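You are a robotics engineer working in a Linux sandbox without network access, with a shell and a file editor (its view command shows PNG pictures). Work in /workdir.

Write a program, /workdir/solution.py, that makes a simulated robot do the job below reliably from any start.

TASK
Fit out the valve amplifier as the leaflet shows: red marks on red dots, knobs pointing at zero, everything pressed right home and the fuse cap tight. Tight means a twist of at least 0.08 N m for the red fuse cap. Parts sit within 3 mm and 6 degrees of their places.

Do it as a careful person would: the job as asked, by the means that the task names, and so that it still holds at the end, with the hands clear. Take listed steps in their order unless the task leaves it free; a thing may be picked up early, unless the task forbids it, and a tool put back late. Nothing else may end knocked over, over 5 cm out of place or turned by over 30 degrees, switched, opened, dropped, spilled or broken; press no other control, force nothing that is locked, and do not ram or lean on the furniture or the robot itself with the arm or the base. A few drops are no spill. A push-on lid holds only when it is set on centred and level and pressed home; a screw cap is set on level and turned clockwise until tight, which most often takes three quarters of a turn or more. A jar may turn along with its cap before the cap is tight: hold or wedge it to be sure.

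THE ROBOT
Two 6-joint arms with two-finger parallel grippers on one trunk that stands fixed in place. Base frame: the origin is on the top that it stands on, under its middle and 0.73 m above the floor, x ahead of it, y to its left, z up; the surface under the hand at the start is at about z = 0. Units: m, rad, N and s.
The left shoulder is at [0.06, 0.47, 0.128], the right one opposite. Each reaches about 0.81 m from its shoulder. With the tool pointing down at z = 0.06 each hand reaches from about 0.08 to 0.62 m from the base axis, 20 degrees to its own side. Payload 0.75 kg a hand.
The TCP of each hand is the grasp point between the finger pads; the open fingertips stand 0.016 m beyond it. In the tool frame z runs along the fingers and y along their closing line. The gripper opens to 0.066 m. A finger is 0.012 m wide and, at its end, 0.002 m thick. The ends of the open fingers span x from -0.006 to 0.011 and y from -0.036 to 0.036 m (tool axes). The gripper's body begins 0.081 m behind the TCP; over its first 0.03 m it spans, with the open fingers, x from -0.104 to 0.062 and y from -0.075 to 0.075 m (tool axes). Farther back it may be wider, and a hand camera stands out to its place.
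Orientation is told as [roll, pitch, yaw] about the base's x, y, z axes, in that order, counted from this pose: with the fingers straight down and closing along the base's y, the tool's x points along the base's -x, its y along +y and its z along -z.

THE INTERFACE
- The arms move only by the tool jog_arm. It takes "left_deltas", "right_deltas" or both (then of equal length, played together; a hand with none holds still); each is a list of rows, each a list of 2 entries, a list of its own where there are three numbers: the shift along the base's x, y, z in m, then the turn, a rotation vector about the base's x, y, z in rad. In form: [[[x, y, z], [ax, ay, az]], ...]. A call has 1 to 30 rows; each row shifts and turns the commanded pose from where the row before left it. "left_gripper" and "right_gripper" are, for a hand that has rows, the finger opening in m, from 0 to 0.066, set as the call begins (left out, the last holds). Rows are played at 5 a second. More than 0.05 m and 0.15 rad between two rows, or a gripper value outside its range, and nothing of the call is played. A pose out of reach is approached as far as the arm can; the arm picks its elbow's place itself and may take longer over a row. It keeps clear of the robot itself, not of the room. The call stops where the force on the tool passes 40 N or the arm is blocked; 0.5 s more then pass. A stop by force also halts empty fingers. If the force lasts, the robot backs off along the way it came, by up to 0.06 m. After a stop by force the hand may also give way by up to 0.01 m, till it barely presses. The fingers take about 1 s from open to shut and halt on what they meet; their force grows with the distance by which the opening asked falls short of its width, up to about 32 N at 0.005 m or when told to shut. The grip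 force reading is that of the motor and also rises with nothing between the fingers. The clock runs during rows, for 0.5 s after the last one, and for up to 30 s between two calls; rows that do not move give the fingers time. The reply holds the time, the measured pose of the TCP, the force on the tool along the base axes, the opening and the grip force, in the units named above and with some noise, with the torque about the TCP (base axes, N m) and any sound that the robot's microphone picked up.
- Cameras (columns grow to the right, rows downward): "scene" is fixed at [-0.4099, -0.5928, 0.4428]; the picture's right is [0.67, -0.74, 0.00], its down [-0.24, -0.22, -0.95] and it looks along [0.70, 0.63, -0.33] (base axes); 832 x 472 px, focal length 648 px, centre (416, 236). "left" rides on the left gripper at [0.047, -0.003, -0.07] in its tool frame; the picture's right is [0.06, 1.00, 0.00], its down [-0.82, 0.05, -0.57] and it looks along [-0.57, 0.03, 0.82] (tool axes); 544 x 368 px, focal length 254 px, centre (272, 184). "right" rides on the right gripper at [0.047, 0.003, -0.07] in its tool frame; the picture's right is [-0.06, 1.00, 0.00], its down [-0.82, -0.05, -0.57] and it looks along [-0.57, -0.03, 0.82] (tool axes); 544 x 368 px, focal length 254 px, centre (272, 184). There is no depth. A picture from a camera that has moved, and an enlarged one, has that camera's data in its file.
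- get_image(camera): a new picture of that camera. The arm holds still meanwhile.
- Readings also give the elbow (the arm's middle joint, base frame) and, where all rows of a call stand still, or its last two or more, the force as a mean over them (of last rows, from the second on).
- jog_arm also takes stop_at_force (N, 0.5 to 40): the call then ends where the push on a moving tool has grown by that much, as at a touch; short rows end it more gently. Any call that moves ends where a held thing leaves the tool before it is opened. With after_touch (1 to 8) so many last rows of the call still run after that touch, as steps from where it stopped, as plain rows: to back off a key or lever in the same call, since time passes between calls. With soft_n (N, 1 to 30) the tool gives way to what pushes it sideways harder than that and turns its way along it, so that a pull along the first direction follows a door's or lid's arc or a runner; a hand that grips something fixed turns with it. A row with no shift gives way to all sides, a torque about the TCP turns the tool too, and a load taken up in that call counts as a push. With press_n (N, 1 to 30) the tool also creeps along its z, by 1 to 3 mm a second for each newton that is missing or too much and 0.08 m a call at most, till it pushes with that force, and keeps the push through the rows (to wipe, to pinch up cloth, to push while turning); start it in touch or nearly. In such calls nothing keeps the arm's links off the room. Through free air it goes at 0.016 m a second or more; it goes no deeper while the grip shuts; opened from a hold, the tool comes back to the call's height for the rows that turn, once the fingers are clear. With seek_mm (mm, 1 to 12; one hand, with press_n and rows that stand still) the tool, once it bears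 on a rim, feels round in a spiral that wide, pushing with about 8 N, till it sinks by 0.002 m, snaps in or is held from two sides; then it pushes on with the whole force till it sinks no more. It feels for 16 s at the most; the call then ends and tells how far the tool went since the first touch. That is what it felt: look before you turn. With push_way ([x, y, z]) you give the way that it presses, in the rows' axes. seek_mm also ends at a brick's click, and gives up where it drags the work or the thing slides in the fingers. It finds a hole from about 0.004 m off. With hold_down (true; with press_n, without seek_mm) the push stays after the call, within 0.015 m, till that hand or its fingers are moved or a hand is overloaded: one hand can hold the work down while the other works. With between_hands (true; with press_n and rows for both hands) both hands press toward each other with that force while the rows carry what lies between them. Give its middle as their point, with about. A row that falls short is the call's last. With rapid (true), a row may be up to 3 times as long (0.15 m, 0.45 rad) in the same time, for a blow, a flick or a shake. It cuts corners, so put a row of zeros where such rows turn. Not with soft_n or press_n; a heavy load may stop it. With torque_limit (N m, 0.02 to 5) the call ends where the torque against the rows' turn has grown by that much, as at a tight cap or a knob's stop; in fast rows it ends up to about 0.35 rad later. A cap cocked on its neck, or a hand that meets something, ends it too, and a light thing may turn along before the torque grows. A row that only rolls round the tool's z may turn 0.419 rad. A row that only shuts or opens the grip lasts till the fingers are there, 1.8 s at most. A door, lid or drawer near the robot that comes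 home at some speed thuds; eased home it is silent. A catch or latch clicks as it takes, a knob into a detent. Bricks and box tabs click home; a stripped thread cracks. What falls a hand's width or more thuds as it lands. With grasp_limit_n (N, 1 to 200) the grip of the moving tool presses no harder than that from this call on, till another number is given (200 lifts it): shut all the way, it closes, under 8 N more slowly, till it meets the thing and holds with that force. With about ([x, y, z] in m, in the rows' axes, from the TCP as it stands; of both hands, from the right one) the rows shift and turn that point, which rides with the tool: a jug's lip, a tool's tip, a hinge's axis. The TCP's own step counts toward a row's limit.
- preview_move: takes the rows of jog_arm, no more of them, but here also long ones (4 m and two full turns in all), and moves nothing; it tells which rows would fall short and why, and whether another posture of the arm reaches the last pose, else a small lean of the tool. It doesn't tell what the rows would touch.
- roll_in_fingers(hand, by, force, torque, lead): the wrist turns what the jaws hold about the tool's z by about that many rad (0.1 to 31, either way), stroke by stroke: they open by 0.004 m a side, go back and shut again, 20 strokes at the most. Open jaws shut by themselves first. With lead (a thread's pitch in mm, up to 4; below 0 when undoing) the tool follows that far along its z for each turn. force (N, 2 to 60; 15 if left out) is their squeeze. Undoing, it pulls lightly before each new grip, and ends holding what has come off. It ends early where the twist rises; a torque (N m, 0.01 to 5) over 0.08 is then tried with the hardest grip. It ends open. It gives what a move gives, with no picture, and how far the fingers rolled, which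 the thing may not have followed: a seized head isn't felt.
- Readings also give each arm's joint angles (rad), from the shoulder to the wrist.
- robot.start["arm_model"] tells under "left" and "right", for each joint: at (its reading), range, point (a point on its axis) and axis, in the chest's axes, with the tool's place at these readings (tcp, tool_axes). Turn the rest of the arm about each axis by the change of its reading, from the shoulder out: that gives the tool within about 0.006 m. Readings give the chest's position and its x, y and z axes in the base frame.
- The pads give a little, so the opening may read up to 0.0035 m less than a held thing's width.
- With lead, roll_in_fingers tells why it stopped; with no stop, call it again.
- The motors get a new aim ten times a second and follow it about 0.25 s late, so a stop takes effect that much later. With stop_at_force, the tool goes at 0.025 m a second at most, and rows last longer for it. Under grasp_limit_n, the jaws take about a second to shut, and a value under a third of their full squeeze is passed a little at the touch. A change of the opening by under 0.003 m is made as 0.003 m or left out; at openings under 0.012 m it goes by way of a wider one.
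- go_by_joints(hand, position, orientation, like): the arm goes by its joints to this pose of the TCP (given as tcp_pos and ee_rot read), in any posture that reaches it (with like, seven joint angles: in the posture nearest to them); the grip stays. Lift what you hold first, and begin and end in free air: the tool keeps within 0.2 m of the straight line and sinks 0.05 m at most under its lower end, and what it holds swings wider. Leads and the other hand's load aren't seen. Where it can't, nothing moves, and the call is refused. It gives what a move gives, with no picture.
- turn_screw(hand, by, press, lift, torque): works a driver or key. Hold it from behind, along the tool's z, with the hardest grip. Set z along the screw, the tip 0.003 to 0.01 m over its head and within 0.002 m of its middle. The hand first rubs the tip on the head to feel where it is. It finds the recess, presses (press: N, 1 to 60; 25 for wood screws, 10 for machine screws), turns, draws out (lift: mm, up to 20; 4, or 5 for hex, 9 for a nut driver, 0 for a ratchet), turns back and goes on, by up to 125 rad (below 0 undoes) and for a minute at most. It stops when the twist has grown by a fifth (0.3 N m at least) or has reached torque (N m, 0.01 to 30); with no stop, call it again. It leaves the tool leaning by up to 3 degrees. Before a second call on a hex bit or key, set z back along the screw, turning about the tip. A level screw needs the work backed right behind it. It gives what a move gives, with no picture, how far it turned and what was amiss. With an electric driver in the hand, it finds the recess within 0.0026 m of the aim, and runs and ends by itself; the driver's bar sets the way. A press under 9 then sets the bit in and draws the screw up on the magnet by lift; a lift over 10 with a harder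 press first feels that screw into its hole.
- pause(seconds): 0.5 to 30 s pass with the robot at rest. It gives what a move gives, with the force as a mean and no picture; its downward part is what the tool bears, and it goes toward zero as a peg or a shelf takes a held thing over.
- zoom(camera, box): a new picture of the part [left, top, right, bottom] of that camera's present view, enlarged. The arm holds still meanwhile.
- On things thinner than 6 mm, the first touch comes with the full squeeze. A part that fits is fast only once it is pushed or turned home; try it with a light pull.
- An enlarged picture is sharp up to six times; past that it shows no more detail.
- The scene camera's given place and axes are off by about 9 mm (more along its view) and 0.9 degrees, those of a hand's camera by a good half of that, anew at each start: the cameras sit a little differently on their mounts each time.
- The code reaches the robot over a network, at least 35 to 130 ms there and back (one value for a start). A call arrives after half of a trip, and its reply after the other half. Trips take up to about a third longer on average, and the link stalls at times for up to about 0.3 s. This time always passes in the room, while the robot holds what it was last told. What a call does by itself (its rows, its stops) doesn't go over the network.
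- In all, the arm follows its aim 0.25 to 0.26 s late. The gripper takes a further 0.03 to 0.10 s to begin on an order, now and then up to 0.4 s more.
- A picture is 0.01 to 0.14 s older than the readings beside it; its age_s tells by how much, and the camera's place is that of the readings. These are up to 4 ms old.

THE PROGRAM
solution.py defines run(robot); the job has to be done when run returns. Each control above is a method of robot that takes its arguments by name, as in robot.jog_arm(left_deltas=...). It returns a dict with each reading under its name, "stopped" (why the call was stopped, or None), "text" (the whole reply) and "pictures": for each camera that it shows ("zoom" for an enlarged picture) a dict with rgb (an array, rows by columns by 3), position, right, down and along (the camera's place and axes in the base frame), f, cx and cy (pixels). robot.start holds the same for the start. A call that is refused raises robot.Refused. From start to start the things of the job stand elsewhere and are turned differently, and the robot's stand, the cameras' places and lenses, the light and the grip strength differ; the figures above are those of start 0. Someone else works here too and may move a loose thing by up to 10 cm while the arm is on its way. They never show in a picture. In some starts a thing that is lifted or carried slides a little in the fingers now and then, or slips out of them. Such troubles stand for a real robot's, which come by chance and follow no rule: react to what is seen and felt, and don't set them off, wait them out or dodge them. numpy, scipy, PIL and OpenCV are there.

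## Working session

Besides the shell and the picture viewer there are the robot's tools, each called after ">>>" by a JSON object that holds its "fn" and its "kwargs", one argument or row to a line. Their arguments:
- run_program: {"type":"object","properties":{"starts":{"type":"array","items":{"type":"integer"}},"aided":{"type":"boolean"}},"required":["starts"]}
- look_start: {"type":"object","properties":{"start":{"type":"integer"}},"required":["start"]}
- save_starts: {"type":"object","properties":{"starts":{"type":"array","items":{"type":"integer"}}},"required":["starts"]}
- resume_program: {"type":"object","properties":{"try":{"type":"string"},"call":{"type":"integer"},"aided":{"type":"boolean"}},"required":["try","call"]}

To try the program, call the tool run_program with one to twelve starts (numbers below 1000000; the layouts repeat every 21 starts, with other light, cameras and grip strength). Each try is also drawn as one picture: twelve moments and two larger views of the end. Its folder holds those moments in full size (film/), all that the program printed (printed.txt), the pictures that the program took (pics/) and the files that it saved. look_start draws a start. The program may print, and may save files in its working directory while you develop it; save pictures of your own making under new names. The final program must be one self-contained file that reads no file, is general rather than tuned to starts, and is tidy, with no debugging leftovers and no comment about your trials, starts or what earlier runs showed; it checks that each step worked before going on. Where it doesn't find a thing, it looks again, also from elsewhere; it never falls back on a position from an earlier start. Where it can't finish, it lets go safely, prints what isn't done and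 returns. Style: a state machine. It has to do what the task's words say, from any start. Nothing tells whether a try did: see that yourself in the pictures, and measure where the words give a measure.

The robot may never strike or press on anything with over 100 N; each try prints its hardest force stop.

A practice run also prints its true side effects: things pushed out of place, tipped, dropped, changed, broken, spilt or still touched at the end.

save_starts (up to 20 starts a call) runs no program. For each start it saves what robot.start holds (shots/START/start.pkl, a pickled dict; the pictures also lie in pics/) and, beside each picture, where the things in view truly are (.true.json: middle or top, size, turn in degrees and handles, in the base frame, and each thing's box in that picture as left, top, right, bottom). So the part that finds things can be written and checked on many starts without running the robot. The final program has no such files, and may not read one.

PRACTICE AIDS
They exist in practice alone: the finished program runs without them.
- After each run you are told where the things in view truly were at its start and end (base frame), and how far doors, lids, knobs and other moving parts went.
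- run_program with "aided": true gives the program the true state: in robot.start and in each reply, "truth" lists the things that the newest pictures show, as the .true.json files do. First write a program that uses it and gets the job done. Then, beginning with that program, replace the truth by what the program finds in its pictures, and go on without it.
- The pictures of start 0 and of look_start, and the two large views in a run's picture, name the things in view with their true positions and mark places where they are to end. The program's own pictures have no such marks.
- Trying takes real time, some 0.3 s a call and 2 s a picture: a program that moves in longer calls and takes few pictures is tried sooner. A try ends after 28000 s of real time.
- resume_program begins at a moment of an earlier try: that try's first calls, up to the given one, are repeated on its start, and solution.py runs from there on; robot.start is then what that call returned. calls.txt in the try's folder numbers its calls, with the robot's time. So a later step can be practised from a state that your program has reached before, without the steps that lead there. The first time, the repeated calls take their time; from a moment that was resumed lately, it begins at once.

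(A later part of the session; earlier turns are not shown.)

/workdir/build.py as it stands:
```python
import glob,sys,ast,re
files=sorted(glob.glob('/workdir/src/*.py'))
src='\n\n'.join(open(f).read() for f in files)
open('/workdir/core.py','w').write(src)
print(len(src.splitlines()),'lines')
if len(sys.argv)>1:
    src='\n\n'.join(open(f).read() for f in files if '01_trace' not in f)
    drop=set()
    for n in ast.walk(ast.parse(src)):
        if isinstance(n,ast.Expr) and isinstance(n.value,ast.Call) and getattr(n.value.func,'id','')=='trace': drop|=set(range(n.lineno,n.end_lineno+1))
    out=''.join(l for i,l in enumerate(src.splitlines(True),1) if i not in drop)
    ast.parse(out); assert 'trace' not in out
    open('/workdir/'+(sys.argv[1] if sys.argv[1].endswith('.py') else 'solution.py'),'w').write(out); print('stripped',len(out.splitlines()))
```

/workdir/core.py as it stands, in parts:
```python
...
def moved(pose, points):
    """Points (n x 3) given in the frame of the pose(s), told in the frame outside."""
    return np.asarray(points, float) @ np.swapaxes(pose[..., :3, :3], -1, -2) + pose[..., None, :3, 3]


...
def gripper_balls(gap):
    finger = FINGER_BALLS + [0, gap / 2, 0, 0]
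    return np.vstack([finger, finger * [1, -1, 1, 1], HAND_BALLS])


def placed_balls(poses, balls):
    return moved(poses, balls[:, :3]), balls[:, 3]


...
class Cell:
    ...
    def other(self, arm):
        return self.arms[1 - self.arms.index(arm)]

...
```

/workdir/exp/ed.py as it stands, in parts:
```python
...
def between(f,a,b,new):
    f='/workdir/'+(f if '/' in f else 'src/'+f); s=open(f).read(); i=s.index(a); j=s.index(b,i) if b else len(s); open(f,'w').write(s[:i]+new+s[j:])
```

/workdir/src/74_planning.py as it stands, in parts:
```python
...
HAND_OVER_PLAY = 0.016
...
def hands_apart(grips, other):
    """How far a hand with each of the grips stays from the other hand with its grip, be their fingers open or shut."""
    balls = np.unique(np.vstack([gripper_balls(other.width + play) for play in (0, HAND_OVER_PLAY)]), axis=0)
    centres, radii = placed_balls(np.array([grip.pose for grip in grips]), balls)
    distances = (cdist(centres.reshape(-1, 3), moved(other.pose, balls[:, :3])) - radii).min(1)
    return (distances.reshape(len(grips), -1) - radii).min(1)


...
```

>>> {"fn": "run_program", "kwargs": {
  "starts": [1000,1001,1002,1003,1004,1005,1006,1007,1008,1009,1010,1011],
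  "aided": false
}}

```text
start 1000: the program did not end by itself; ended at 233 s after 124 calls; force stops 0; side effects: none; picture: runs/045_start1000/film.png
truly, at the start (base frame, m): amplifier chassis middle [0.32, 0.02, 0.048], turned -90.0 degrees; ceramic fuse middle [0.168, -0.1, 0.021], turned -128.0 degrees; small valve middle [0.18, 0.363, 0.015], turned -24.0 degrees; small valve middle [0.182, 0.171, 0.015], turned -151.0 degrees; large valve middle [0.377, 0.288, 0.059], turned -69.0 degrees; blue can capacitor middle [0.445, 0.116, 0.017], turned -22.0 degrees; red fuse cap middle [0.252, -0.269, 0.011], turned -9.0 degrees; large cream knob middle [0.113, -0.01, 0.01], turned 112.0 degrees; small cream knob middle [0.194, -0.024, 0.01], turned -107.0 degrees; valve guard middle [0.396, -0.254, 0.032], turned 114.0 degrees; beech valve block middle [0.331, 0.296, 0.011], turned -54.0 degrees; beech fuse block middle [0.168, -0.1, 0.008], turned -128.0 degrees; leaflet middle [0.584, 0.02, 0.133], turned -90.0 degrees; green dotted key middle [0.365, -0.398, 0.009], turned -89.0 degrees
truly, at the end (base frame, m): amplifier chassis middle [0.32, 0.02, 0.048], turned -90.0 degrees; ceramic fuse middle [0.168, -0.1, 0.021], turned -128.0 degrees; small valve middle [0.18, 0.363, 0.015], turned -24.0 degrees; small valve middle [0.182, 0.171, 0.015], turned -151.0 degrees; large valve middle [0.377, 0.288, 0.059], turned -69.0 degrees; blue can capacitor middle [0.445, 0.116, 0.017], turned -22.0 degrees; red fuse cap middle [0.252, -0.269, 0.011], turned -9.0 degrees; large cream knob middle [0.113, -0.01, 0.01], turned 112.0 degrees; small cream knob middle [0.194, -0.024, 0.01], turned -107.0 degrees; valve guard middle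 [0.396, -0.254, 0.032], turned 114.0 degrees; beech valve block middle [0.331, 0.296, 0.011], turned -54.0 degrees; black key middle [0.22, -0.445, 0.015], turned -89.0 degrees; black key middle [0.22, -0.5, 0.015], turned -92.0 degrees; purple dotted key middle [0.365, -0.452, 0.009], turned -90.0 degrees; green dotted key middle [0.365, -0.398, 0.009], turned -89.0 degrees; orange dotted key middle [0.365, -0.506, 0.009], turned -91.0 degrees

start 1001: the program ran to its end; ended at 1854 s after 1228 calls; force stops 0; side effects: none; picture: runs/045_start1001/film.png
truly, at the start (base frame, m): amplifier chassis middle [0.25, -0.015, 0.048], turned 0.0 degrees; small valve middle [0.111, 0.288, 0.015], turned -175.0 degrees; small valve middle [0.29, 0.246, 0.05], turned -110.0 degrees; large valve middle [0.406, 0.228, 0.018], turned 101.0 degrees; blue can capacitor middle [0.293, 0.134, 0.017], turned 136.0 degrees; red fuse cap middle [0.174, -0.249, 0.011], turned -36.0 degrees; large cream knob middle [0.068, 0.12, 0.01], turned 98.0 degrees; small cream knob middle [0.162, 0.105, 0.01], turned -70.0 degrees; valve guard middle [0.398, -0.275, 0.032], turned 127.0 degrees; leaflet middle [0.563, 0.061, 0.133], turned -90.0 degrees; beech valve block middle [0.317, 0.285, 0.011], turned -80.0 degrees; beech fuse block middle [0.25, -0.229, 0.008], turned -62.0 degrees; green dotted key middle [0.365, -0.398, 0.009], turned -89.0 degrees
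truly, at the end (base frame, m): amplifier chassis middle [0.25, -0.015, 0.048], turned 0.0 degrees; small valve middle [0.194, 0.011, 0.08], turned 0.0 degrees; small valve middle [0.146, 0.011, 0.08], turned 0.0 degrees; large valve middle [0.246, 0.012, 0.089], turned 1.0 degrees; blue can capacitor middle [0.306, 0.024, 0.074], turned 0.0 degrees; red fuse cap middle [0.363, -0.056, 0.064], turned 25.0 degrees; large cream knob middle [0.171, -0.061, 0.06], turned 1.0 degrees; small cream knob middle [0.241, -0.061, 0.06], turned -1.0 degrees; valve guard middle [0.197, 0.011, 0.11], turned -180.0 degrees; black key middle [0.22, -0.445, 0.015], turned -89.0 degrees; black key middle [0.22, -0.5, 0.015], turned -92.0 degrees; purple dotted key middle [0.365, -0.452, 0.009], turned -90.0 degrees; green dotted key middle [0.36, -0.4, 0.009], turned -94.0 degrees; black key middle [0.22, -0.555, 0.015], turned -86.0 degrees; orange dotted key middle [0.365, -0.506, 0.009], turned -91.0 degrees; blue dotted key middle [0.365, -0.56, 0.009], turned -89.0 degrees
TAKE: the capacitor does not show before the fingers
SET_DOWN: the capacitor has slid in the fingers
PRESS: the chassis is not where it was
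ALIGN: the chassis is not where it was
SET_DOWN: the right arm was held up: stopped in row 28 (right hand): the held thing left the tool; the commanded pose is now the measured one
PRESS: the chassis is not where it was
PRESS: the chassis is not where it was
All parts are fitted.

start 1002: the program ran to its end; ended at 1665 s after 1047 calls; force stops 0; side effects: none; picture: runs/045_start1002/film.png
truly, at the start (base frame, m): amplifier chassis middle [0.368, -0.073, 0.048], turned 0.0 degrees; ceramic fuse middle [0.375, -0.223, 0.021], turned -92.0 degrees; small valve middle [0.171, 0.263, 0.015], turned -83.0 degrees; small valve middle [0.244, 0.254, 0.015], turned -166.0 degrees; large valve middle [0.474, 0.257, 0.018], turned -3.0 degrees; blue can capacitor middle [0.439, 0.378, 0.017], turned -91.0 degrees; red fuse cap middle [0.174, -0.169, 0.011], turned 66.0 degrees; large cream knob middle [0.29, 0.155, 0.01], turned -84.0 degrees; small cream knob middle [0.143, 0.081, 0.01], turned 147.0 degrees; valve guard middle [0.232, -0.325, 0.032], turned -18.0 degrees; beech valve block middle [0.355, 0.27, 0.011], turned -90.0 degrees; beech fuse block middle [0.375, -0.223, 0.008], turned -92.0 degrees; leaflet middle [0.634, 0.02, 0.133], turned -90.0 degrees; green dotted key middle [0.415, -0.398, 0.009], turned -89.0 degrees
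truly, at the end (base frame, m): amplifier chassis middle [0.368, -0.073, 0.048], turned 0.0 degrees; small valve middle [0.264, -0.048, 0.08], turned 1.0 degrees; small valve middle [0.312, -0.047, 0.08], turned 0.0 degrees; large valve middle [0.364, -0.047, 0.089], turned 0.0 degrees; blue can capacitor middle [0.424, -0.035, 0.074], turned 0.0 degrees; red fuse cap middle [0.48, -0.115, 0.064], turned -68.0 degrees; large cream knob middle [0.288, -0.12, 0.06], turned -1.0 degrees; small cream knob middle [0.358, -0.119, 0.06], turned 0.0 degrees; valve guard middle [0.315, -0.047, 0.11], turned -180.0 degrees; black key middle [0.27, -0.445, 0.015], turned -89.0 degrees; black key middle [0.27, -0.5, 0.015], turned -92.0 degrees; black key middle [0.27, -0.555, 0.015], turned -86.0 degrees; purple dotted key middle [0.415, -0.452, 0.009], turned -90.0 degrees; green dotted key middle [0.415, -0.398, 0.009], turned -89.0 degrees; orange dotted key middle [0.415, -0.506, 0.009], turned -91.0 degrees; beech valve block middle [0.355, 0.27, 0.011], turned -90.0 degrees
LOCATE: the mark of the large valve does not show
CHECK: the chassis is not where it was
TAKE: the right arm was held up: out of reach
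ALIGN: the chassis is not where it was
All parts are fitted.

start 1003: the program ran to its end; ended at 1439 s after 960 calls; force stops 0; side effects: none; picture: runs/045_start1003/film.png
truly, at the start (base frame, m): amplifier chassis middle [0.341, 0.022, 0.048], turned -91.0 degrees; small valve middle [0.149, 0.25, 0.015], turned 5.0 degrees; small valve middle [0.214, 0.202, 0.015], turned -176.0 degrees; large valve middle [0.338, 0.237, 0.059], turned -105.0 degrees; blue can capacitor middle [0.376, 0.391, 0.017], turned -59.0 degrees; red fuse cap middle [0.31, -0.311, 0.011], turned -2.0 degrees; large cream knob middle [0.086, 0.103, 0.01], turned -68.0 degrees; small cream knob middle [0.185, 0.01, 0.01], turned -120.0 degrees; valve guard middle [0.459, -0.259, 0.032], turned 60.0 degrees; beech valve block middle [0.305, 0.27, 0.011], turned -90.0 degrees; leaflet middle [0.575, 0.089, 0.133], turned -92.0 degrees; beech fuse block middle [0.203, -0.221, 0.008], turned -106.0 degrees; green dotted key middle [0.365, -0.398, 0.009], turned -89.0 degrees; purple dotted key middle [0.365, -0.452, 0.009], turned -90.0 degrees; black key middle [0.22, -0.445, 0.015], turned -89.0 degrees
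truly, at the end (base frame, m): amplifier chassis middle [0.341, 0.022, 0.048], turned -91.0 degrees; small valve middle [0.369, 0.125, 0.08], turned -90.0 degrees; small valve middle [0.368, 0.077, 0.08], turned -91.0 degrees; large valve middle [0.367, 0.025, 0.089], turned -90.0 degrees; blue can capacitor middle [0.379, -0.035, 0.074], turned -91.0 degrees; red fuse cap middle [0.298, -0.09, 0.064], turned -18.0 degrees; large cream knob middle [0.296, 0.102, 0.06], turned -91.0 degrees; small cream knob middle [0.295, 0.032, 0.06], turned -90.0 degrees; valve guard middle [0.368, 0.074, 0.11], turned -91.0 degrees; black key middle [0.22, -0.445, 0.015], turned -89.0 degrees; black key middle [0.22, -0.5, 0.015], turned -92.0 degrees; purple dotted key middle [0.365, -0.452, 0.009], turned -90.0 degrees; green dotted key middle [0.365, -0.398, 0.009], turned -89.0 degrees; black key middle [0.22, -0.555, 0.015], turned -86.0 degrees; orange dotted key middle [0.365, -0.506, 0.009], turned -91.0 degrees; blue dotted key middle [0.365, -0.56, 0.009], turned -89.0 degrees
TAKE: the capacitor does not show before the fingers
LOCATE: the capacitor has to be looked for
SET_DOWN: the guard has slid in the fingers
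All parts are fitted.

start 1004: the program ran to its end; ended at 1323 s after 865 calls; force stops 0; side effects: none; picture: runs/045_start1004/film.png
truly, at the start (base frame, m): amplifier chassis middle [0.362, 0.009, 0.048], turned -90.0 degrees; ceramic fuse middle [0.226, -0.199, 0.021], turned -75.0 degrees; small valve middle [0.385, 0.405, 0.015], turned 122.0 degrees; small valve middle [0.272, 0.237, 0.05], turned -120.0 degrees; large valve middle [0.406, 0.265, 0.018], turned 176.0 degrees; blue can capacitor middle [0.109, 0.317, 0.017], turned 160.0 degrees; red fuse cap middle [0.244, -0.265, 0.011], turned 40.0 degrees; small cream knob middle [0.113, 0.158, 0.01], turned -108.0 degrees; valve guard middle [0.373, -0.283, 0.032], turned -85.0 degrees; beech valve block middle [0.305, 0.27, 0.011], turned -90.0 degrees; beech fuse block middle [0.226, -0.199, 0.008], turned -75.0 degrees; leaflet middle [0.567, 0.034, 0.133], turned -91.0 degrees; green dotted key middle [0.365, -0.398, 0.009], turned -89.0 degrees
truly, at the end (base frame, m): amplifier chassis middle [0.362, 0.009, 0.048], turned -90.0 degrees; small valve middle [0.389, 0.064, 0.08], turned -91.0 degrees; small valve middle [0.389, 0.113, 0.08], turned -91.0 degrees; large valve middle [0.389, 0.012, 0.089], turned -90.0 degrees; blue can capacitor middle [0.4, -0.047, 0.074], turned -90.0 degrees; red fuse cap middle [0.32, -0.103, 0.064], turned 55.0 degrees; large cream knob middle [0.317, 0.089, 0.06], turned -90.0 degrees; small cream knob middle [0.316, 0.019, 0.06], turned -89.0 degrees; valve guard middle [0.389, 0.062, 0.11], turned -90.0 degrees; black key middle [0.22, -0.445, 0.015], turned -89.0 degrees; black key middle [0.22, -0.5, 0.015], turned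 -92.0 degrees; purple dotted key middle [0.365, -0.452, 0.009], turned -90.0 degrees; black key middle [0.22, -0.555, 0.015], turned -86.0 degrees; green dotted key middle [0.365, -0.398, 0.009], turned -89.0 degrees; orange dotted key middle [0.365, -0.506, 0.009], turned -91.0 degrees; blue dotted key middle [0.365, -0.56, 0.009], turned -89.0 degrees
All parts are fitted.

start 1005: the program ran to its end; ended at 1454 s after 952 calls; force stops 0; side effects: none; picture: runs/045_start1005/film.png
truly, at the start (base frame, m): amplifier chassis middle [0.275, 0.038, 0.048], turned 89.0 degrees; ceramic fuse middle [0.143, -0.122, 0.021], turned -55.0 degrees; small valve middle [0.135, 0.244, 0.015], turned 123.0 degrees; small valve middle [0.272, 0.237, 0.05], turned -120.0 degrees; large valve middle [0.407, 0.245, 0.018], turned -24.0 degrees; blue can capacitor middle [0.406, 0.078, 0.017], turned 14.0 degrees; small cream knob middle [0.158, 0.129, 0.01], turned -95.0 degrees; valve guard middle [0.368, -0.278, 0.032], turned 71.0 degrees; leaflet middle [0.574, 0.072, 0.133], turned -92.0 degrees; beech fuse block middle [0.143, -0.122, 0.008], turned -55.0 degrees; beech valve block middle [0.305, 0.27, 0.011], turned -90.0 degrees; green dotted key middle [0.365, -0.398, 0.009], turned -89.0 degrees
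truly, at the end (base frame, m): amplifier chassis middle [0.275, 0.038, 0.048], turned 89.0 degrees; small valve middle [0.248, -0.018, 0.08], turned 89.0 degrees; small valve middle [0.247, -0.066, 0.08], turned 88.0 degrees; large valve middle [0.25, 0.034, 0.089], turned 89.0 degrees; blue can capacitor middle [0.238, 0.095, 0.074], turned 89.0 degrees; red fuse cap middle [0.319, 0.149, 0.064], turned -123.0 degrees; large cream knob middle [0.319, -0.043, 0.06], turned 89.0 degrees; small cream knob middle [0.321, 0.027, 0.06], turned 89.0 degrees; valve guard middle [0.248, -0.015, 0.11], turned 89.0 degrees; black key middle [0.22, -0.445, 0.015], turned -89.0 degrees; black key middle [0.22, -0.5, 0.015], turned -92.0 degrees; purple dotted key middle [0.365, -0.452, 0.009], turned -90.0 degrees; green dotted key middle [0.365, -0.398, 0.009], turned -89.0 degrees; black key middle [0.22, -0.555, 0.015], turned -86.0 degrees; orange dotted key middle [0.365, -0.506, 0.009], turned -91.0 degrees; blue dotted key middle [0.365, -0.56, 0.009], turned -89.0 degrees
ALIGN: the guard does not show where the fingers should hold it
All parts are fitted.

start 1006: the program did not end by itself; ended at 632 s after 388 calls; force stops 0; side effects: none; picture: runs/045_start1006/film.png
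truly, at the start (base frame, m): amplifier chassis middle [0.299, 0.033, 0.048], turned -93.0 degrees; ceramic fuse middle [0.236, -0.184, 0.021], turned -81.0 degrees; small valve middle [0.165, 0.326, 0.015], turned -96.0 degrees; small valve middle [0.272, 0.237, 0.05], turned -120.0 degrees; large valve middle [0.442, 0.245, 0.018], turned 84.0 degrees; blue can capacitor middle [0.44, 0.046, 0.017], turned -51.0 degrees; red fuse cap middle [0.16, -0.233, 0.011], turned 171.0 degrees; large cream knob middle [0.1, 0.058, 0.01], turned -7.0 degrees; small cream knob middle [0.166, -0.015, 0.01], turned -123.0 degrees; valve guard middle [0.386, -0.245, 0.032], turned -98.0 degrees; beech valve block middle [0.305, 0.27, 0.011], turned -90.0 degrees; beech fuse block middle [0.236, -0.184, 0.008], turned -81.0 degrees; leaflet middle [0.584, 0.02, 0.133], turned -90.0 degrees; green dotted key middle [0.365, -0.398, 0.009], turned -89.0 degrees
truly, at the end (base frame, m): amplifier chassis middle [0.299, 0.033, 0.048], turned -93.0 degrees; ceramic fuse middle [0.236, -0.184, 0.021], turned -81.0 degrees; small valve middle [0.328, 0.087, 0.08], turned -92.0 degrees; small valve middle [0.33, 0.135, 0.08], turned -93.0 degrees; large valve middle [0.326, 0.035, 0.089], turned -92.0 degrees; blue can capacitor middle [0.44, 0.046, 0.017], turned -51.0 degrees; red fuse cap middle [0.16, -0.233, 0.011], turned 171.0 degrees; large cream knob middle [0.1, 0.058, 0.01], turned -7.0 degrees; small cream knob middle [0.166, -0.015, 0.01], turned -123.0 degrees; valve guard middle [0.386, -0.245, 0.032], turned -98.0 degrees; beech valve block middle [0.305, 0.27, 0.011], turned -90.0 degrees; leaflet middle [0.584, 0.02, 0.133], turned -90.0 degrees; black key middle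 [0.22, -0.445, 0.015], turned -89.0 degrees; black key middle [0.22, -0.5, 0.015], turned -92.0 degrees; purple dotted key middle [0.365, -0.452, 0.009], turned -90.0 degrees; green dotted key middle [0.365, -0.398, 0.009], turned -89.0 degrees

start 1007: the program ran to its end; ended at 1506 s after 981 calls; force stops 0; side effects: none; picture: runs/045_start1007/film.png
truly, at the start (base frame, m): amplifier chassis middle [0.297, 0.029, 0.048], turned 177.0 degrees; ceramic fuse middle [0.225, -0.12, 0.021], turned -94.0 degrees; small valve middle [0.37, 0.362, 0.05], turned -110.0 degrees; small valve middle [0.215, 0.296, 0.015], turned 131.0 degrees; large valve middle [0.325, 0.158, 0.018], turned -109.0 degrees; blue can capacitor middle [0.132, 0.307, 0.017], turned 120.0 degrees; red fuse cap middle [0.196, -0.212, 0.011], turned 144.0 degrees; large cream knob middle [0.166, 0.201, 0.01], turned -139.0 degrees; small cream knob middle [0.069, 0.086, 0.01], turned 5.0 degrees; valve guard middle [0.324, -0.228, 0.032], turned -96.0 degrees; beech valve block middle [0.374, 0.315, 0.011], turned -130.0 degrees; beech fuse block middle [0.225, -0.12, 0.008], turned -94.0 degrees; leaflet middle [0.578, -0.027, 0.133], turned -91.0 degrees; green dotted key middle [0.365, -0.398, 0.009], turned -89.0 degrees
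truly, at the end (base frame, m): amplifier chassis middle [0.297, 0.028, 0.048], turned 177.0 degrees; small valve middle [0.4, -0.003, 0.08], turned 177.0 degrees; small valve middle [0.352, -0.001, 0.08], turned 177.0 degrees; large valve middle [0.3, 0.002, 0.089], turned 177.0 degrees; blue can capacitor middle [0.239, -0.007, 0.074], turned 177.0 degrees; red fuse cap middle [0.188, 0.076, 0.064], turned 21.0 degrees; large cream knob middle [0.38, 0.07, 0.06], turned 176.0 degrees; small cream knob middle [0.31, 0.074, 0.06], turned 177.0 degrees; valve guard middle [0.349, 0.0, 0.11], turned 177.0 degrees; purple dotted key middle [0.365, -0.452, 0.009], turned -90.0 degrees; green dotted key middle [0.365, -0.398, 0.009], turned -89.0 degrees; orange dotted key middle [0.365, -0.506, 0.009], turned -91.0 degrees; blue dotted key middle [0.365, -0.56, 0.009], turned -89.0 degrees; beech valve block middle [0.373, 0.316, 0.011], turned -130.0 degrees; piano case middle [0.317, -0.72, 0.021], turned -90.0 degrees; beech fuse block middle [0.224, -0.117, 0.008], turned -93.0 degrees
CHECK: the chassis is not where it was
TAKE: the large knob does not show before the fingers
LOCATE: the large knob has to be looked for
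All parts are fitted.

start 1008: the program ran to its end; ended at 1495 s after 980 calls; force stops 0; side effects: none; picture: runs/045_start1008/film.png
truly, at the start (base frame, m): amplifier chassis middle [0.266, -0.027, 0.048], turned 5.0 degrees; small valve middle [0.262, 0.395, 0.015], turned -65.0 degrees; small valve middle [0.2, 0.279, 0.015], turned -8.0 degrees; large valve middle [0.355, 0.233, 0.059], turned -102.0 degrees; blue can capacitor middle [0.47, 0.301, 0.017], turned -174.0 degrees; red fuse cap middle [0.202, -0.296, 0.011], turned 122.0 degrees; large cream knob middle [0.06, 0.183, 0.01], turned -142.0 degrees; small cream knob middle [0.109, 0.122, 0.01], turned 1.0 degrees; valve guard middle [0.38, -0.243, 0.032], turned 57.0 degrees; beech valve block middle [0.321, 0.265, 0.011], turned -87.0 degrees; beech fuse block middle [0.212, -0.198, 0.008], turned -58.0 degrees; leaflet middle [0.584, 0.02, 0.133], turned -90.0 degrees; green dotted key middle [0.365, -0.398, 0.009], turned -89.0 degrees
truly, at the end (base frame, m): amplifier chassis middle [0.266, -0.027, 0.048], turned 5.0 degrees; small valve middle [0.16, -0.009, 0.08], turned 5.0 degrees; small valve middle [0.208, -0.005, 0.08], turned 4.0 degrees; large valve middle [0.26, -0.001, 0.089], turned 5.0 degrees; blue can capacitor middle [0.318, 0.015, 0.074], turned 5.0 degrees; red fuse cap middle [0.381, -0.06, 0.064], turned -143.0 degrees; large cream knob middle [0.19, -0.079, 0.06], turned 5.0 degrees; small cream knob middle [0.259, -0.074, 0.06], turned 4.0 degrees; valve guard middle [0.211, -0.005, 0.11], turned -175.0 degrees; black key middle [0.22, -0.445, 0.015], turned -89.0 degrees; black key middle [0.22, -0.5, 0.015], turned -92.0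 degrees; purple dotted key middle [0.365, -0.452, 0.009], turned -90.0 degrees; green dotted key middle [0.365, -0.398, 0.009], turned -89.0 degrees; black key middle [0.22, -0.555, 0.015], turned -86.0 degrees; orange dotted key middle [0.365, -0.506, 0.009], turned -91.0 degrees; blue dotted key middle [0.365, -0.56, 0.009], turned -89.0 degrees
BRING: the guard has slid in the fingers
PRESS: the chassis is not where it was
All parts are fitted.

start 1009: the program ran to its end; ended at 1511 s after 945 calls; force stops 0; side effects: none; picture: runs/045_start1009/film.png
truly, at the start (base frame, m): amplifier chassis middle [0.405, 0.061, 0.048], turned -91.0 degrees; ceramic fuse middle [0.235, -0.033, 0.021], turned -81.0 degrees; small valve middle [0.374, 0.458, 0.015], turned 133.0 degrees; small valve middle [0.177, 0.303, 0.015], turned 7.0 degrees; large valve middle [0.466, 0.329, 0.059], turned -109.0 degrees; blue can capacitor middle [0.259, 0.253, 0.017], turned -123.0 degrees; red fuse cap middle [0.283, -0.178, 0.011], turned 102.0 degrees; large cream knob middle [0.103, 0.105, 0.01], turned -159.0 degrees; small cream knob middle [0.163, 0.105, 0.01], turned 103.0 degrees; valve guard middle [0.47, -0.245, 0.032], turned 2.0 degrees; beech fuse block middle [0.235, -0.033, 0.008], turned -81.0 degrees; beech valve block middle [0.435, 0.364, 0.011], turned -94.0 degrees; leaflet middle [0.634, 0.07, 0.133], turned -90.0 degrees; green dotted key middle [0.415, -0.348, 0.009], turned -89.0 degrees
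truly, at the end (base frame, m): amplifier chassis middle [0.405, 0.061, 0.048], turned -91.0 degrees; small valve middle [0.432, 0.116, 0.08], turned -90.0 degrees; small valve middle [0.433, 0.164, 0.08], turned -91.0 degrees; large valve middle [0.432, 0.064, 0.089], turned -91.0 degrees; blue can capacitor middle [0.443, 0.004, 0.074], turned -91.0 degrees; red fuse cap middle [0.362, -0.051, 0.064], turned -92.0 degrees; large cream knob middle [0.36, 0.141, 0.06], turned -88.0 degrees; small cream knob middle [0.36, 0.071, 0.06], turned -91.0 degrees; valve guard middle [0.432, 0.113, 0.11], turned -91.0 degrees; black key middle [0.27, -0.45, 0.015], turned -92.0 degrees; black key middle [0.27, -0.395, 0.015], turned -89.0 degrees; black key middle [0.27, -0.505, 0.015], turned -86.0 degrees; orange dotted key middle [0.415, -0.456, 0.009], turned -91.0 degrees; purple dotted key middle [0.415, -0.402, 0.009], turned -90.0 degrees; blue dotted key middle [0.415, -0.51, 0.009], turned -89.0 degrees; green dotted key middle [0.415, -0.348, 0.009], turned -89.0 degrees
All parts are fitted.

start 1010: the program ran to its end; ended at 1505 s after 968 calls; force stops 0; side effects: none; picture: runs/045_start1010/film.png
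truly, at the start (base frame, m): amplifier chassis middle [0.345, 0.003, 0.048], turned -91.0 degrees; small valve middle [0.396, 0.388, 0.015], turned 37.0 degrees; small valve middle [0.1, 0.224, 0.015], turned -143.0 degrees; large valve middle [0.401, 0.25, 0.018], turned -30.0 degrees; blue can capacitor middle [0.126, 0.342, 0.017], turned -9.0 degrees; red fuse cap middle [0.258, -0.341, 0.011], turned 141.0 degrees; large cream knob middle [0.097, 0.093, 0.01], turned 88.0 degrees; small cream knob middle [0.161, 0.131, 0.01], turned -153.0 degrees; valve guard middle [0.369, -0.283, 0.072], turned -92.0 degrees; beech valve block middle [0.305, 0.27, 0.011], turned -90.0 degrees; beech fuse block middle [0.18, -0.12, 0.008], turned -95.0 degrees; leaflet middle [0.569, 0.119, 0.133], turned -87.0 degrees; green dotted key middle [0.365, -0.398, 0.009], turned -89.0 degrees; purple dotted key middle [0.365, -0.452, 0.009], turned -90.0 degrees; black key middle [0.22, -0.445, 0.015], turned -89.0 degrees
truly, at the end (base frame, m): amplifier chassis middle [0.345, 0.003, 0.048], turned -91.0 degrees; small valve middle [0.373, 0.106, 0.08], turned -90.0 degrees; small valve middle [0.372, 0.058, 0.08], turned -90.0 degrees; large valve middle [0.371, 0.006, 0.089], turned -92.0 degrees; blue can capacitor middle [0.381, -0.054, 0.074], turned -91.0 degrees; red fuse cap middle [0.3, -0.108, 0.064], turned 125.0 degrees; large cream knob middle [0.301, 0.084, 0.06], turned -91.0 degrees; small cream knob middle [0.299, 0.014, 0.06], turned -90.0 degrees; valve guard middle [0.372, 0.055, 0.11], turned -92.0 degrees; black key middle [0.22, -0.445, 0.015], turned -89.0 degrees; black key middle [0.22, -0.5, 0.015], turned -92.0 degrees; purple dotted key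 middle [0.365, -0.452, 0.009], turned -90.0 degrees; green dotted key middle [0.365, -0.398, 0.009], turned -89.0 degrees; black key middle [0.22, -0.555, 0.015], turned -86.0 degrees; orange dotted key middle [0.365, -0.506, 0.009], turned -91.0 degrees; blue dotted key middle [0.365, -0.56, 0.009], turned -89.0 degrees
BRING: the guard has slid in the fingers
All parts are fitted.

start 1011: the program ran to its end; ended at 1377 s after 884 calls; force stops 0; side effects: none; picture: runs/045_start1011/film.png
truly, at the start (base frame, m): amplifier chassis middle [0.361, 0.006, 0.048], turned -85.0 degrees; ceramic fuse middle [0.179, -0.133, 0.021], turned -87.0 degrees; small valve middle [0.219, 0.139, 0.015], turned 9.0 degrees; large valve middle [0.338, 0.237, 0.059], turned -105.0 degrees; blue can capacitor middle [0.433, 0.294, 0.017], turned 26.0 degrees; red fuse cap middle [0.199, -0.287, 0.011], turned 103.0 degrees; large cream knob middle [0.037, 0.081, 0.01], turned 114.0 degrees; small cream knob middle [0.2, 0.023, 0.01], turned 140.0 degrees; valve guard middle [0.34, -0.283, 0.032], turned -70.0 degrees; beech fuse block middle [0.179, -0.133, 0.008], turned -87.0 degrees; beech valve block middle [0.305, 0.27, 0.011], turned -90.0 degrees; leaflet middle [0.582, 0.029, 0.133], turned -91.0 degrees; green dotted key middle [0.365, -0.398, 0.009], turned -89.0 degrees; purple dotted key middle [0.365, -0.452, 0.009], turned -90.0 degrees
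truly, at the end (base frame, m): amplifier chassis middle [0.361, 0.006, 0.048], turned -85.0 degrees; small valve middle [0.381, 0.064, 0.08], turned -84.0 degrees; small valve middle [0.377, 0.112, 0.08], turned -85.0 degrees; large valve middle [0.386, 0.012, 0.089], turned -84.0 degrees; blue can capacitor middle [0.404, -0.047, 0.074], turned -85.0 degrees; red fuse cap middle [0.329, -0.11, 0.064], turned 153.0 degrees; large cream knob middle [0.307, 0.081, 0.06], turned -83.0 degrees; small cream knob middle [0.314, 0.011, 0.06], turned -84.0 degrees; valve guard middle [0.382, 0.061, 0.11], turned -85.0 degrees; purple dotted key middle [0.365, -0.452, 0.009], turned -90.0 degrees; green dotted key middle [0.365, -0.398, 0.009], turned -89.0 degrees; orange dotted key middle [0.365, -0.506, 0.009], turned -91.0 degrees; blue dotted key middle [0.365, -0.56, 0.009], turned -89.0 degrees; beech valve block middle [0.304, 0.271, 0.011], turned -90.0 degrees; piano case middle [0.317, -0.72, 0.021], turned -90.0 degrees; beech fuse block middle [0.178, -0.133, 0.008], turned -88.0 degrees
All parts are fitted.
```

```bash
cd /workdir; for s in 1000 1006; do ls runs/045_start$s; cat runs/045_start$s/printed.txt | tail -5; tail -4 runs/045_start$s/calls.txt | cut -c1-200; done; free -m; dmesg 2>/dev/null | tail -5; cat /sys/fs/cgroup/memory.events /sys/fs/cgroup/memory.max /sys/fs/cgroup/memory.peak 2>/dev/null; grep -h 'END cpu' runs/043_*/log.txt; df -h /workdir | tail -1
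```

```text
calls.txt
film
film.png
pics
printed.txt
solution.py
121 230.4 s zoom
122 230.8 s preview_move
123 232.6 s jog_arm
124 232.7 s zoom
calls.txt
film
film.png
pics
printed.txt
solution.py
385 630.3 s zoom
386 630.6 s preview_move
387 631.7 s jog_arm
388 631.8 s zoom
               total        used        free      shared  buff/cache   available
Mem:            3984         455        2651          13        1151        3528
Swap:              0           0           0
[995|1524] END cpu 242 rss 521
[1029|1542] END cpu 206 rss 527
[946|1408] END cpu 203 rss 486
[930|1414] END cpu 176 rss 456
[906|1334] END cpu 209 rss 516
[890|1342] END cpu 187 rss 477
[881|1324] END cpu 176 rss 486
[936|1410] END cpu 173 rss 459
[991|1529] END cpu 207 rss 493
[1016|1520] END cpu 244 rss 466
[1201|2073] END cpu 392 rss 522
[1020|1511] END cpu 196 rss 519
/dev/vda        252G   40G   42G  49% /
```

```bash
cd /workdir; sed -i 's/^core.trace=lambda.*/core.trace=lambda *a,**k:None\nimport builtins; print=builtins.print/' exp/mem1.py; python3 exp/mem1.py 043_start137; ls -la --time-style=full-iso runs/045_start*/calls.txt runs/045_start*/solution.py | awk '{print $7,$9}' | cut -c1-8,19-
```

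```text
{'small valve': 5256, 'large valve': 4800, 'capacitor': 7392, 'large knob': 2256, 'small knob': 2256, 'guard': 164, 'fuse': 888, 'fuse cap': 888}
117.pkl small valve peak MB init 11 without 446 choose 11 cpu 9.1 9.7 finders 2 rss 538
509.pkl large valve peak MB init 11 without 407 choose 15 cpu 8.0 9.9 finders 1 rss 538
605.pkl capacitor peak MB init 12 without 627 choose 38 cpu 13.9 17.0 finders 1 rss 732
690.pkl fuse peak MB init 8 without 0 choose 6 cpu 0.2 0.4 finders 2 rss 732
736.pkl fuse cap peak MB init 7 without 0 choose 7 cpu 0.2 0.3 finders 2 rss 732
976.pkl large knob peak MB init 13 without 0 choose 107 cpu 0.6 12.2 finders 1 rss 732
1049.pkl small knob peak MB init 10 without 0 choose 9 cpu 0.6 0.8 finders 2 rss 732
1104.pkl guard peak MB init 1 without 0 choose 26 cpu 0.0 5.5 finders 1 rss 732
00:00:00 runs/045_start1000/calls.txt
11:25:12 runs/045_start1000/solution.py
00:00:00 runs/045_start1001/calls.txt
11:25:15 runs/045_start1001/solution.py
00:00:00 runs/045_start1002/calls.txt
11:24:52 runs/045_start1002/solution.py
00:00:00 runs/045_start1003/calls.txt
11:25:14 runs/045_start1003/solution.py
00:00:00 runs/045_start1004/calls.txt
11:24:50 runs/045_start1004/solution.py
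00:00:00 runs/045_start1005/calls.txt
11:25:15 runs/045_start1005/solution.py
00:00:00 runs/045_start1006/calls.txt
11:25:39 runs/045_start1006/solution.py
00:00:00 runs/045_start1007/calls.txt
11:25:38 runs/045_start1007/solution.py
00:00:00 runs/045_start1008/calls.txt
11:25:39 runs/045_start1008/solution.py
00:00:00 runs/045_start1009/calls.txt
11:25:35 runs/045_start1009/solution.py
00:00:00 runs/045_start1010/calls.txt
11:24:51 runs/045_start1010/solution.py
00:00:00 runs/045_start1011/calls.txt
11:24:52 runs/045_start1011/solution.py
```

```bash
cd /workdir; cat > exp/e17d.py <<'EOF'
import sys; sys.path.insert(0,'/workdir/exp')
from ed import *
between('74_planning.py','def hands_apart','def meeting_place','''def hands_apart(grips, other):
    """How far a hand with each of the grips stays from the other hand with its grip, be their fingers open or shut."""
    balls = np.unique(np.vstack([gripper_balls(other.width + play) for play in (0, HAND_OVER_PLAY)]), axis=0)
    others, radii = placed_balls(other.pose, balls)
    apart = []
    for poses in np.array_split(np.array([grip.pose for grip in grips]), len(grips) // 20 + 1):
        distances = (cdist(others, moved(poses, balls[:, :3]).reshape(-1, 3)) - radii[:, None]).min(0)
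        apart.append((distances.reshape(len(poses), -1) - radii).min(1))
    return np.concatenate(apart)


''')
EOF
cat exp/ed.py; python3 exp/e17d.py; python3 build.py; grep -n -A14 'def hands_apart' src/74_planning.py; python3 exp/mem1.py 043_start137
```

```text
def sub(f,a,b,cnt=1):
    f='/workdir/'+(f if '/' in f else 'src/'+f); s=open(f).read(); assert a in s,(f,a); open(f,'w').write(s.replace(a,b,cnt))
def between(f,a,b,new):
    f='/workdir/'+(f if '/' in f else 'src/'+f); s=open(f).read(); i=s.index(a); j=s.index(b,i) if b else len(s); open(f,'w').write(s[:i]+new+s[j:])
3254 lines
117:def hands_apart(grips, other):
118-    """How far a hand with each of the grips stays from the other hand with its grip, be their fingers open or shut."""
119-    balls = np.unique(np.vstack([gripper_balls(other.width + play) for play in (0, HAND_OVER_PLAY)]), axis=0)
120-    others, radii = placed_balls(other.pose, balls)
121-    apart = []
122-    for poses in np.array_split(np.array([grip.pose for grip in grips]), len(grips) // 20 + 1):
123-        distances = (cdist(others, moved(poses, balls[:, :3]).reshape(-1, 3)) - radii[:, None]).min(0)
124-        apart.append((distances.reshape(len(poses), -1) - radii).min(1))
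125-    return np.concatenate(apart)
126-
127-
128-def meeting_place(cell, giver, taking):
129-    """A pose in the air for the held part at which both hands are at ease, each on its own side."""
130-    x, y, z, azimuth, tilt, roll = grid([0.22, 0.32], [-0.08, 0, 0.08], [0.24],
131-                                        circle(12), DEG * np.arange(10, 91, 20), circle(12))
{'small valve': 5256, 'large valve': 4800, 'capacitor': 7392, 'large knob': 2256, 'small knob': 2256, 'guard': 164, 'fuse': 888, 'fuse cap': 888}
117.pkl small valve peak MB init 11 without 4 choose 11 cpu 6.5 7.2 finders 2 rss 114
509.pkl large valve peak MB init 11 without 3 choose 15 cpu 5.8 7.8 finders 1 rss 138
605.pkl capacitor peak MB init 12 without 4 choose 38 cpu 8.8 11.5 finders 1 rss 152
690.pkl fuse peak MB init 8 without 0 choose 6 cpu 0.2 0.3 finders 2 rss 152
736.pkl fuse cap peak MB init 7 without 0 choose 7 cpu 0.2 0.3 finders 2 rss 152
976.pkl large knob peak MB init 13 without 0 choose 107 cpu 0.5 11.7 finders 1 rss 222
1049.pkl small knob peak MB init 10 without 0 choose 9 cpu 0.6 0.9 finders 2 rss 222
1104.pkl guard peak MB init 1 without 0 choose 26 cpu 0.0 5.7 finders 1 rss 222
```

```bash
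cd /workdir; cp runs/045_start1001/film.png v/a.png; python3 -c "
from PIL import Image; print(Image.open('v/a.png').size)"; ls runs/045_start1001/film | head -20; ls runs/045_start1001/pics | wc -l; ls runs/045_start1001/pics | tail -3; cat runs/045_start1001/printed.txt
```

```text
(1280, 1000)
00_0s.png
01_54s.png
02_97s.png
03_162s.png
04_289s.png
05_404s.png
06_666s.png
07_865s.png
08_1064s.png
09_1317s.png
10_1544s.png
11_1854s.png
558
988_right.png
989_zoom.json
989_zoom.png
TAKE: the capacitor does not show before the fingers
SET_DOWN: the capacitor has slid in the fingers
PRESS: the chassis is not where it was
ALIGN: the chassis is not where it was
SET_DOWN: the right arm was held up: stopped in row 28 (right hand): the held thing left the tool; the commanded pose is now the measured one
PRESS: the chassis is not where it was
PRESS: the chassis is not where it was
All parts are fitted.
```

View /workdir/v/a.png

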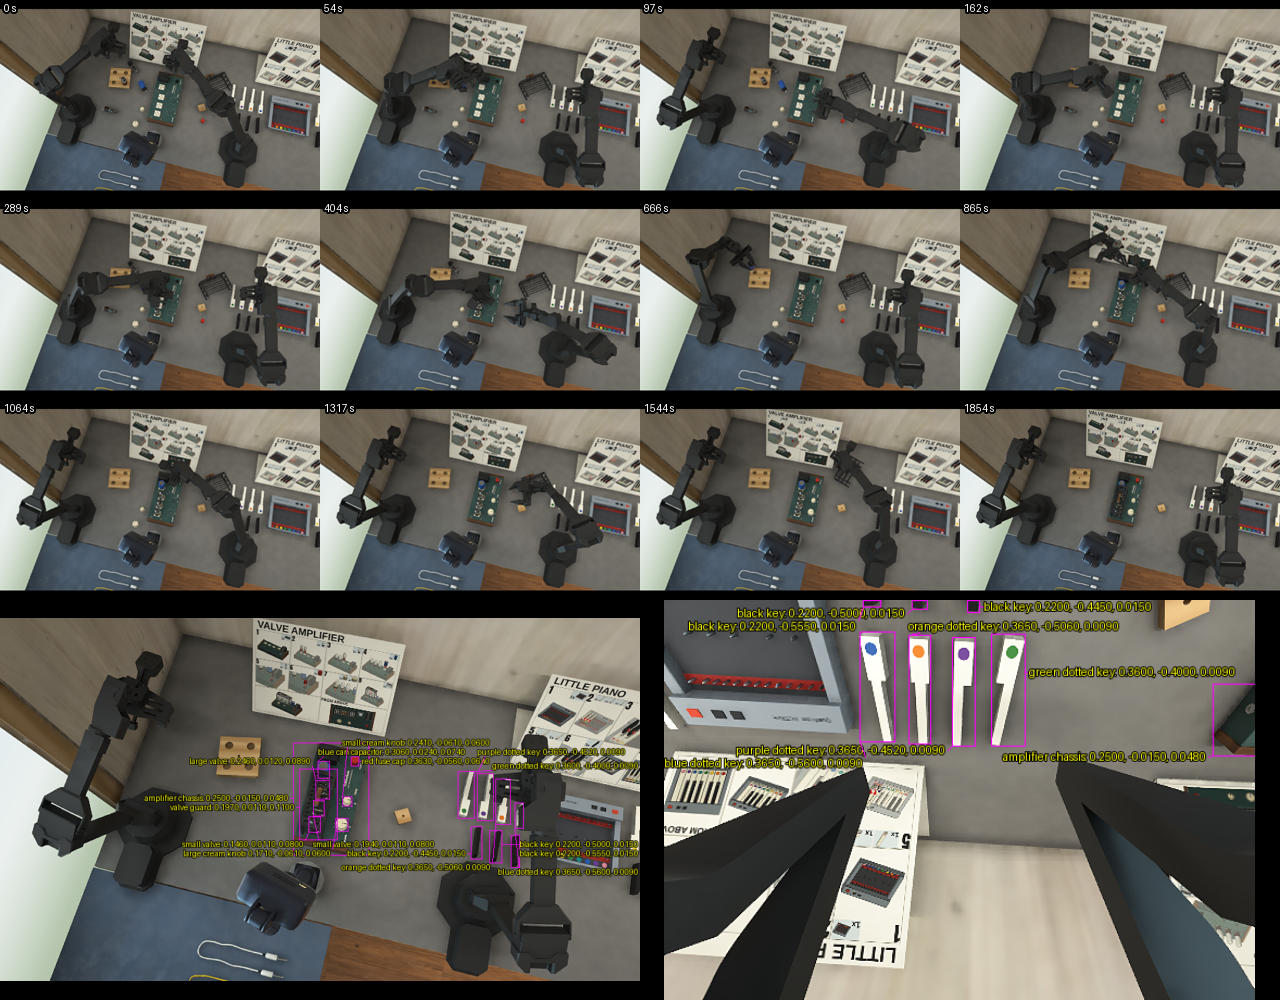

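```bash
cd /workdir; cat > exp/seq.py <<'EOF'
import sys,glob,os,cv2,numpy as np
run=sys.argv[1]; a,b=int(sys.argv[2]),int(sys.argv[3]); cols=int(sys.argv[4]); sc=float(sys.argv[5])
fs=sorted(glob.glob('/workdir/runs/%s/pics/*.png'%run),key=lambda f:int(os.path.basename(f).split('_')[0]))
fs=[f for f in fs if a<=int(os.path.basename(f).split('_')[0])<=b]
ims=[]
for f in fs:
    im=cv2.resize(cv2.imread(f),(int(544*sc),int(368*sc)),interpolation=cv2.INTER_AREA); im=(255*(im/255)**0.8).astype(np.uint8)
    cv2.putText(im,os.path.basename(f)[:-4],(3,13),0,0.45,(0,255,255),1,cv2.LINE_AA); ims.append(im)
while len(ims)%cols: ims.append(ims[0]*0)
cv2.imwrite('/workdir/v/a.png',np.vstack([np.hstack(ims[i:i+cols]) for i in range(0,len(ims),cols)])); print(len(fs))
EOF
awk '$1>1000' runs/045_start1001/calls.txt | grep -E 'zoom|get_image' | awk '{printf "%s:%d ", $1,$2}'; python3 exp/seq.py 045_start1001 1020 1140 7 0.42
```

```text
1003:1548 1004:1548 1007:1552 1008:1552 1024:1580 1027:1594 1034:1606 1037:1611 1040:1615 1041:1616 1043:1617 1044:1617 1051:1631 1052:1631 1055:1635 1056:1635 1075:1653 1076:1653 1093:1678 1094:1679 1099:1690 1100:1690 1103:1695 1104:1695 1106:1696 1107:1696 1112:1706 1113:1706 1118:1714 1119:1715 1124:1722 1125:1722 1130:1730 1131:1730 1146:1744 1147:1744 1164:1765 1165:1766 1169:1774 1170:1775 1175:1787 1178:1792 1179:1792 1181:1793 1182:1793 1188:1805 1189:1805 1195:1815 1196:1815 1201:1823 1202:1823 1223:1845 1224:1845 28
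```

View /workdir/v/a.png

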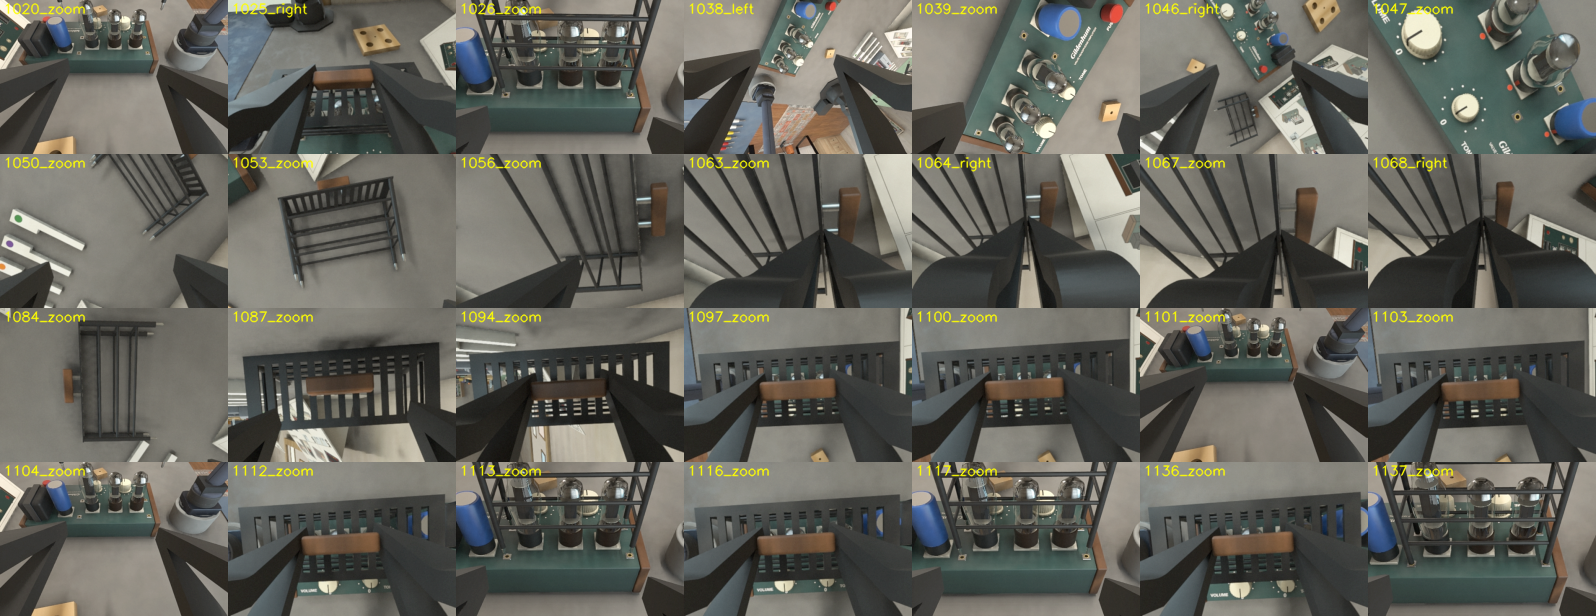

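```bash
cd /workdir; for f in runs/04[03]_*/log.txt runs/037_*/log.txt; do awk -v f=$f '/ == /{k=$4" "$5} /SETBACK.*not where it was/{print f, $1, $3, k}' $f; done | sed 's/runs.//; s/.log.txt//; s/ cpu//'; echo; cat runs/04[03]_*/log.txt runs/037_*/log.txt | grep SETBACK | sed 's/^[^ ]* SETBACK //; s/|.*//' | sort | uniq -c | sort -rn | head -40
```

```text
040_start107 [765|1227] BRING large knob
040_start107 [781|1261] BRING large knob
040_start120 [500|798] PRESS capacitor
043_start126 [863|1298] PRESS guard
043_start141 [951|1423] ALIGN guard
037_start105 [864|1338] PRESS guard
037_start99 [875|1495] CHECK capacitor

     10 TAKE Setback no hand can take the small valve from where it is 
      5 LOCATE Missing the large knob has to be looked for 
      4 SET_DOWN Slid the small valve has slid in the fingers 
      3 TAKE Setback the right arm was held up: out of reach 
      3 TAKE Setback the fingers did not close on the large knob 
      3 SET_DOWN Setback the capacitor has been passed on again and again 
      3 PRESS Setback the chassis is not where it was 
      3 LOCATE Missing the small valve has to be looked for 
      3 LOCATE Missing the capacitor has to be looked for 
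      3 HAND_OVER Setback the fingers did not close on the small valve 
      3 HAND_OVER Setback the fingers did not close on the capacitor 
      3 CHOOSE Missing the small valve has to be looked for 
      3 BRING Slid the guard has slid in the fingers 
      2 TAKE Setback the large knob does not show before the fingers 
      2 TAKE Setback the capacitor does not show before the fingers 
      2 LOCATE Missing the small knob has to be looked for 
      2 LOCATE Missing the fuse cap has to be looked for 
      2 HAND_OVER Setback the capacitor has been passed on again and again 
      2 BRING Setback the chassis is not where it was 
      1 TAKE Setback the small knob does not show before the fingers 
      1 TAKE Setback the right arm was held up: stopped in row 7 (right hand): the held thing left the tool; the commanded pose is now the measured one 
      1 TAKE Setback the right arm was held up: stopped in row 12 (right hand): the held thing left the tool; the commanded pose is now the measured one 
      1 TAKE Setback the left arm was held up: stopped in row 8 (left hand): the held thing left the tool; the commanded pose is now the measured one 
      1 TAKE Setback the left arm was held up: stopped in row 6 (left hand): the held thing left the tool; the commanded pose is now the measured one 
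      1 TAKE Setback the left arm was held up: stopped in row 5 (left hand): the force on the tool passed its limit at 40 N (the readings are from after the stop); the commanded pose is now the measured one 
      1 TAKE Setback the fuse cap does not show before the fingers 
      1 TAKE Setback the fingers did not close on the small knob 
      1 TAKE Setback the fingers did not close on the fuse cap 
      1 SET_DOWN Slid the guard has slid in the fingers 
      1 SET_DOWN Slid the capacitor has slid in the fingers 
      1 SET_DOWN Setback there is no place for the small valve as it is held 
      1 SET_DOWN Missing the valve block has to be looked for 
      1 PRESS Setback the capacitor does not show where the fingers should hold it 
      1 LOCATE Missing the large valve has to be looked for 
      1 HAND_OVER Slid the small valve has slid in the fingers 
      1 DRAW_CLEAR Setback the capacitor does not show before the fingers 
      1 CHOOSE Missing the guard has to be looked for 
      1 CHOOSE Missing the capacitor has to be looked for 
      1 CHECK Setback the chassis is not where it was 
      1 CHECK Setback the capacitor does not show in its place 
```

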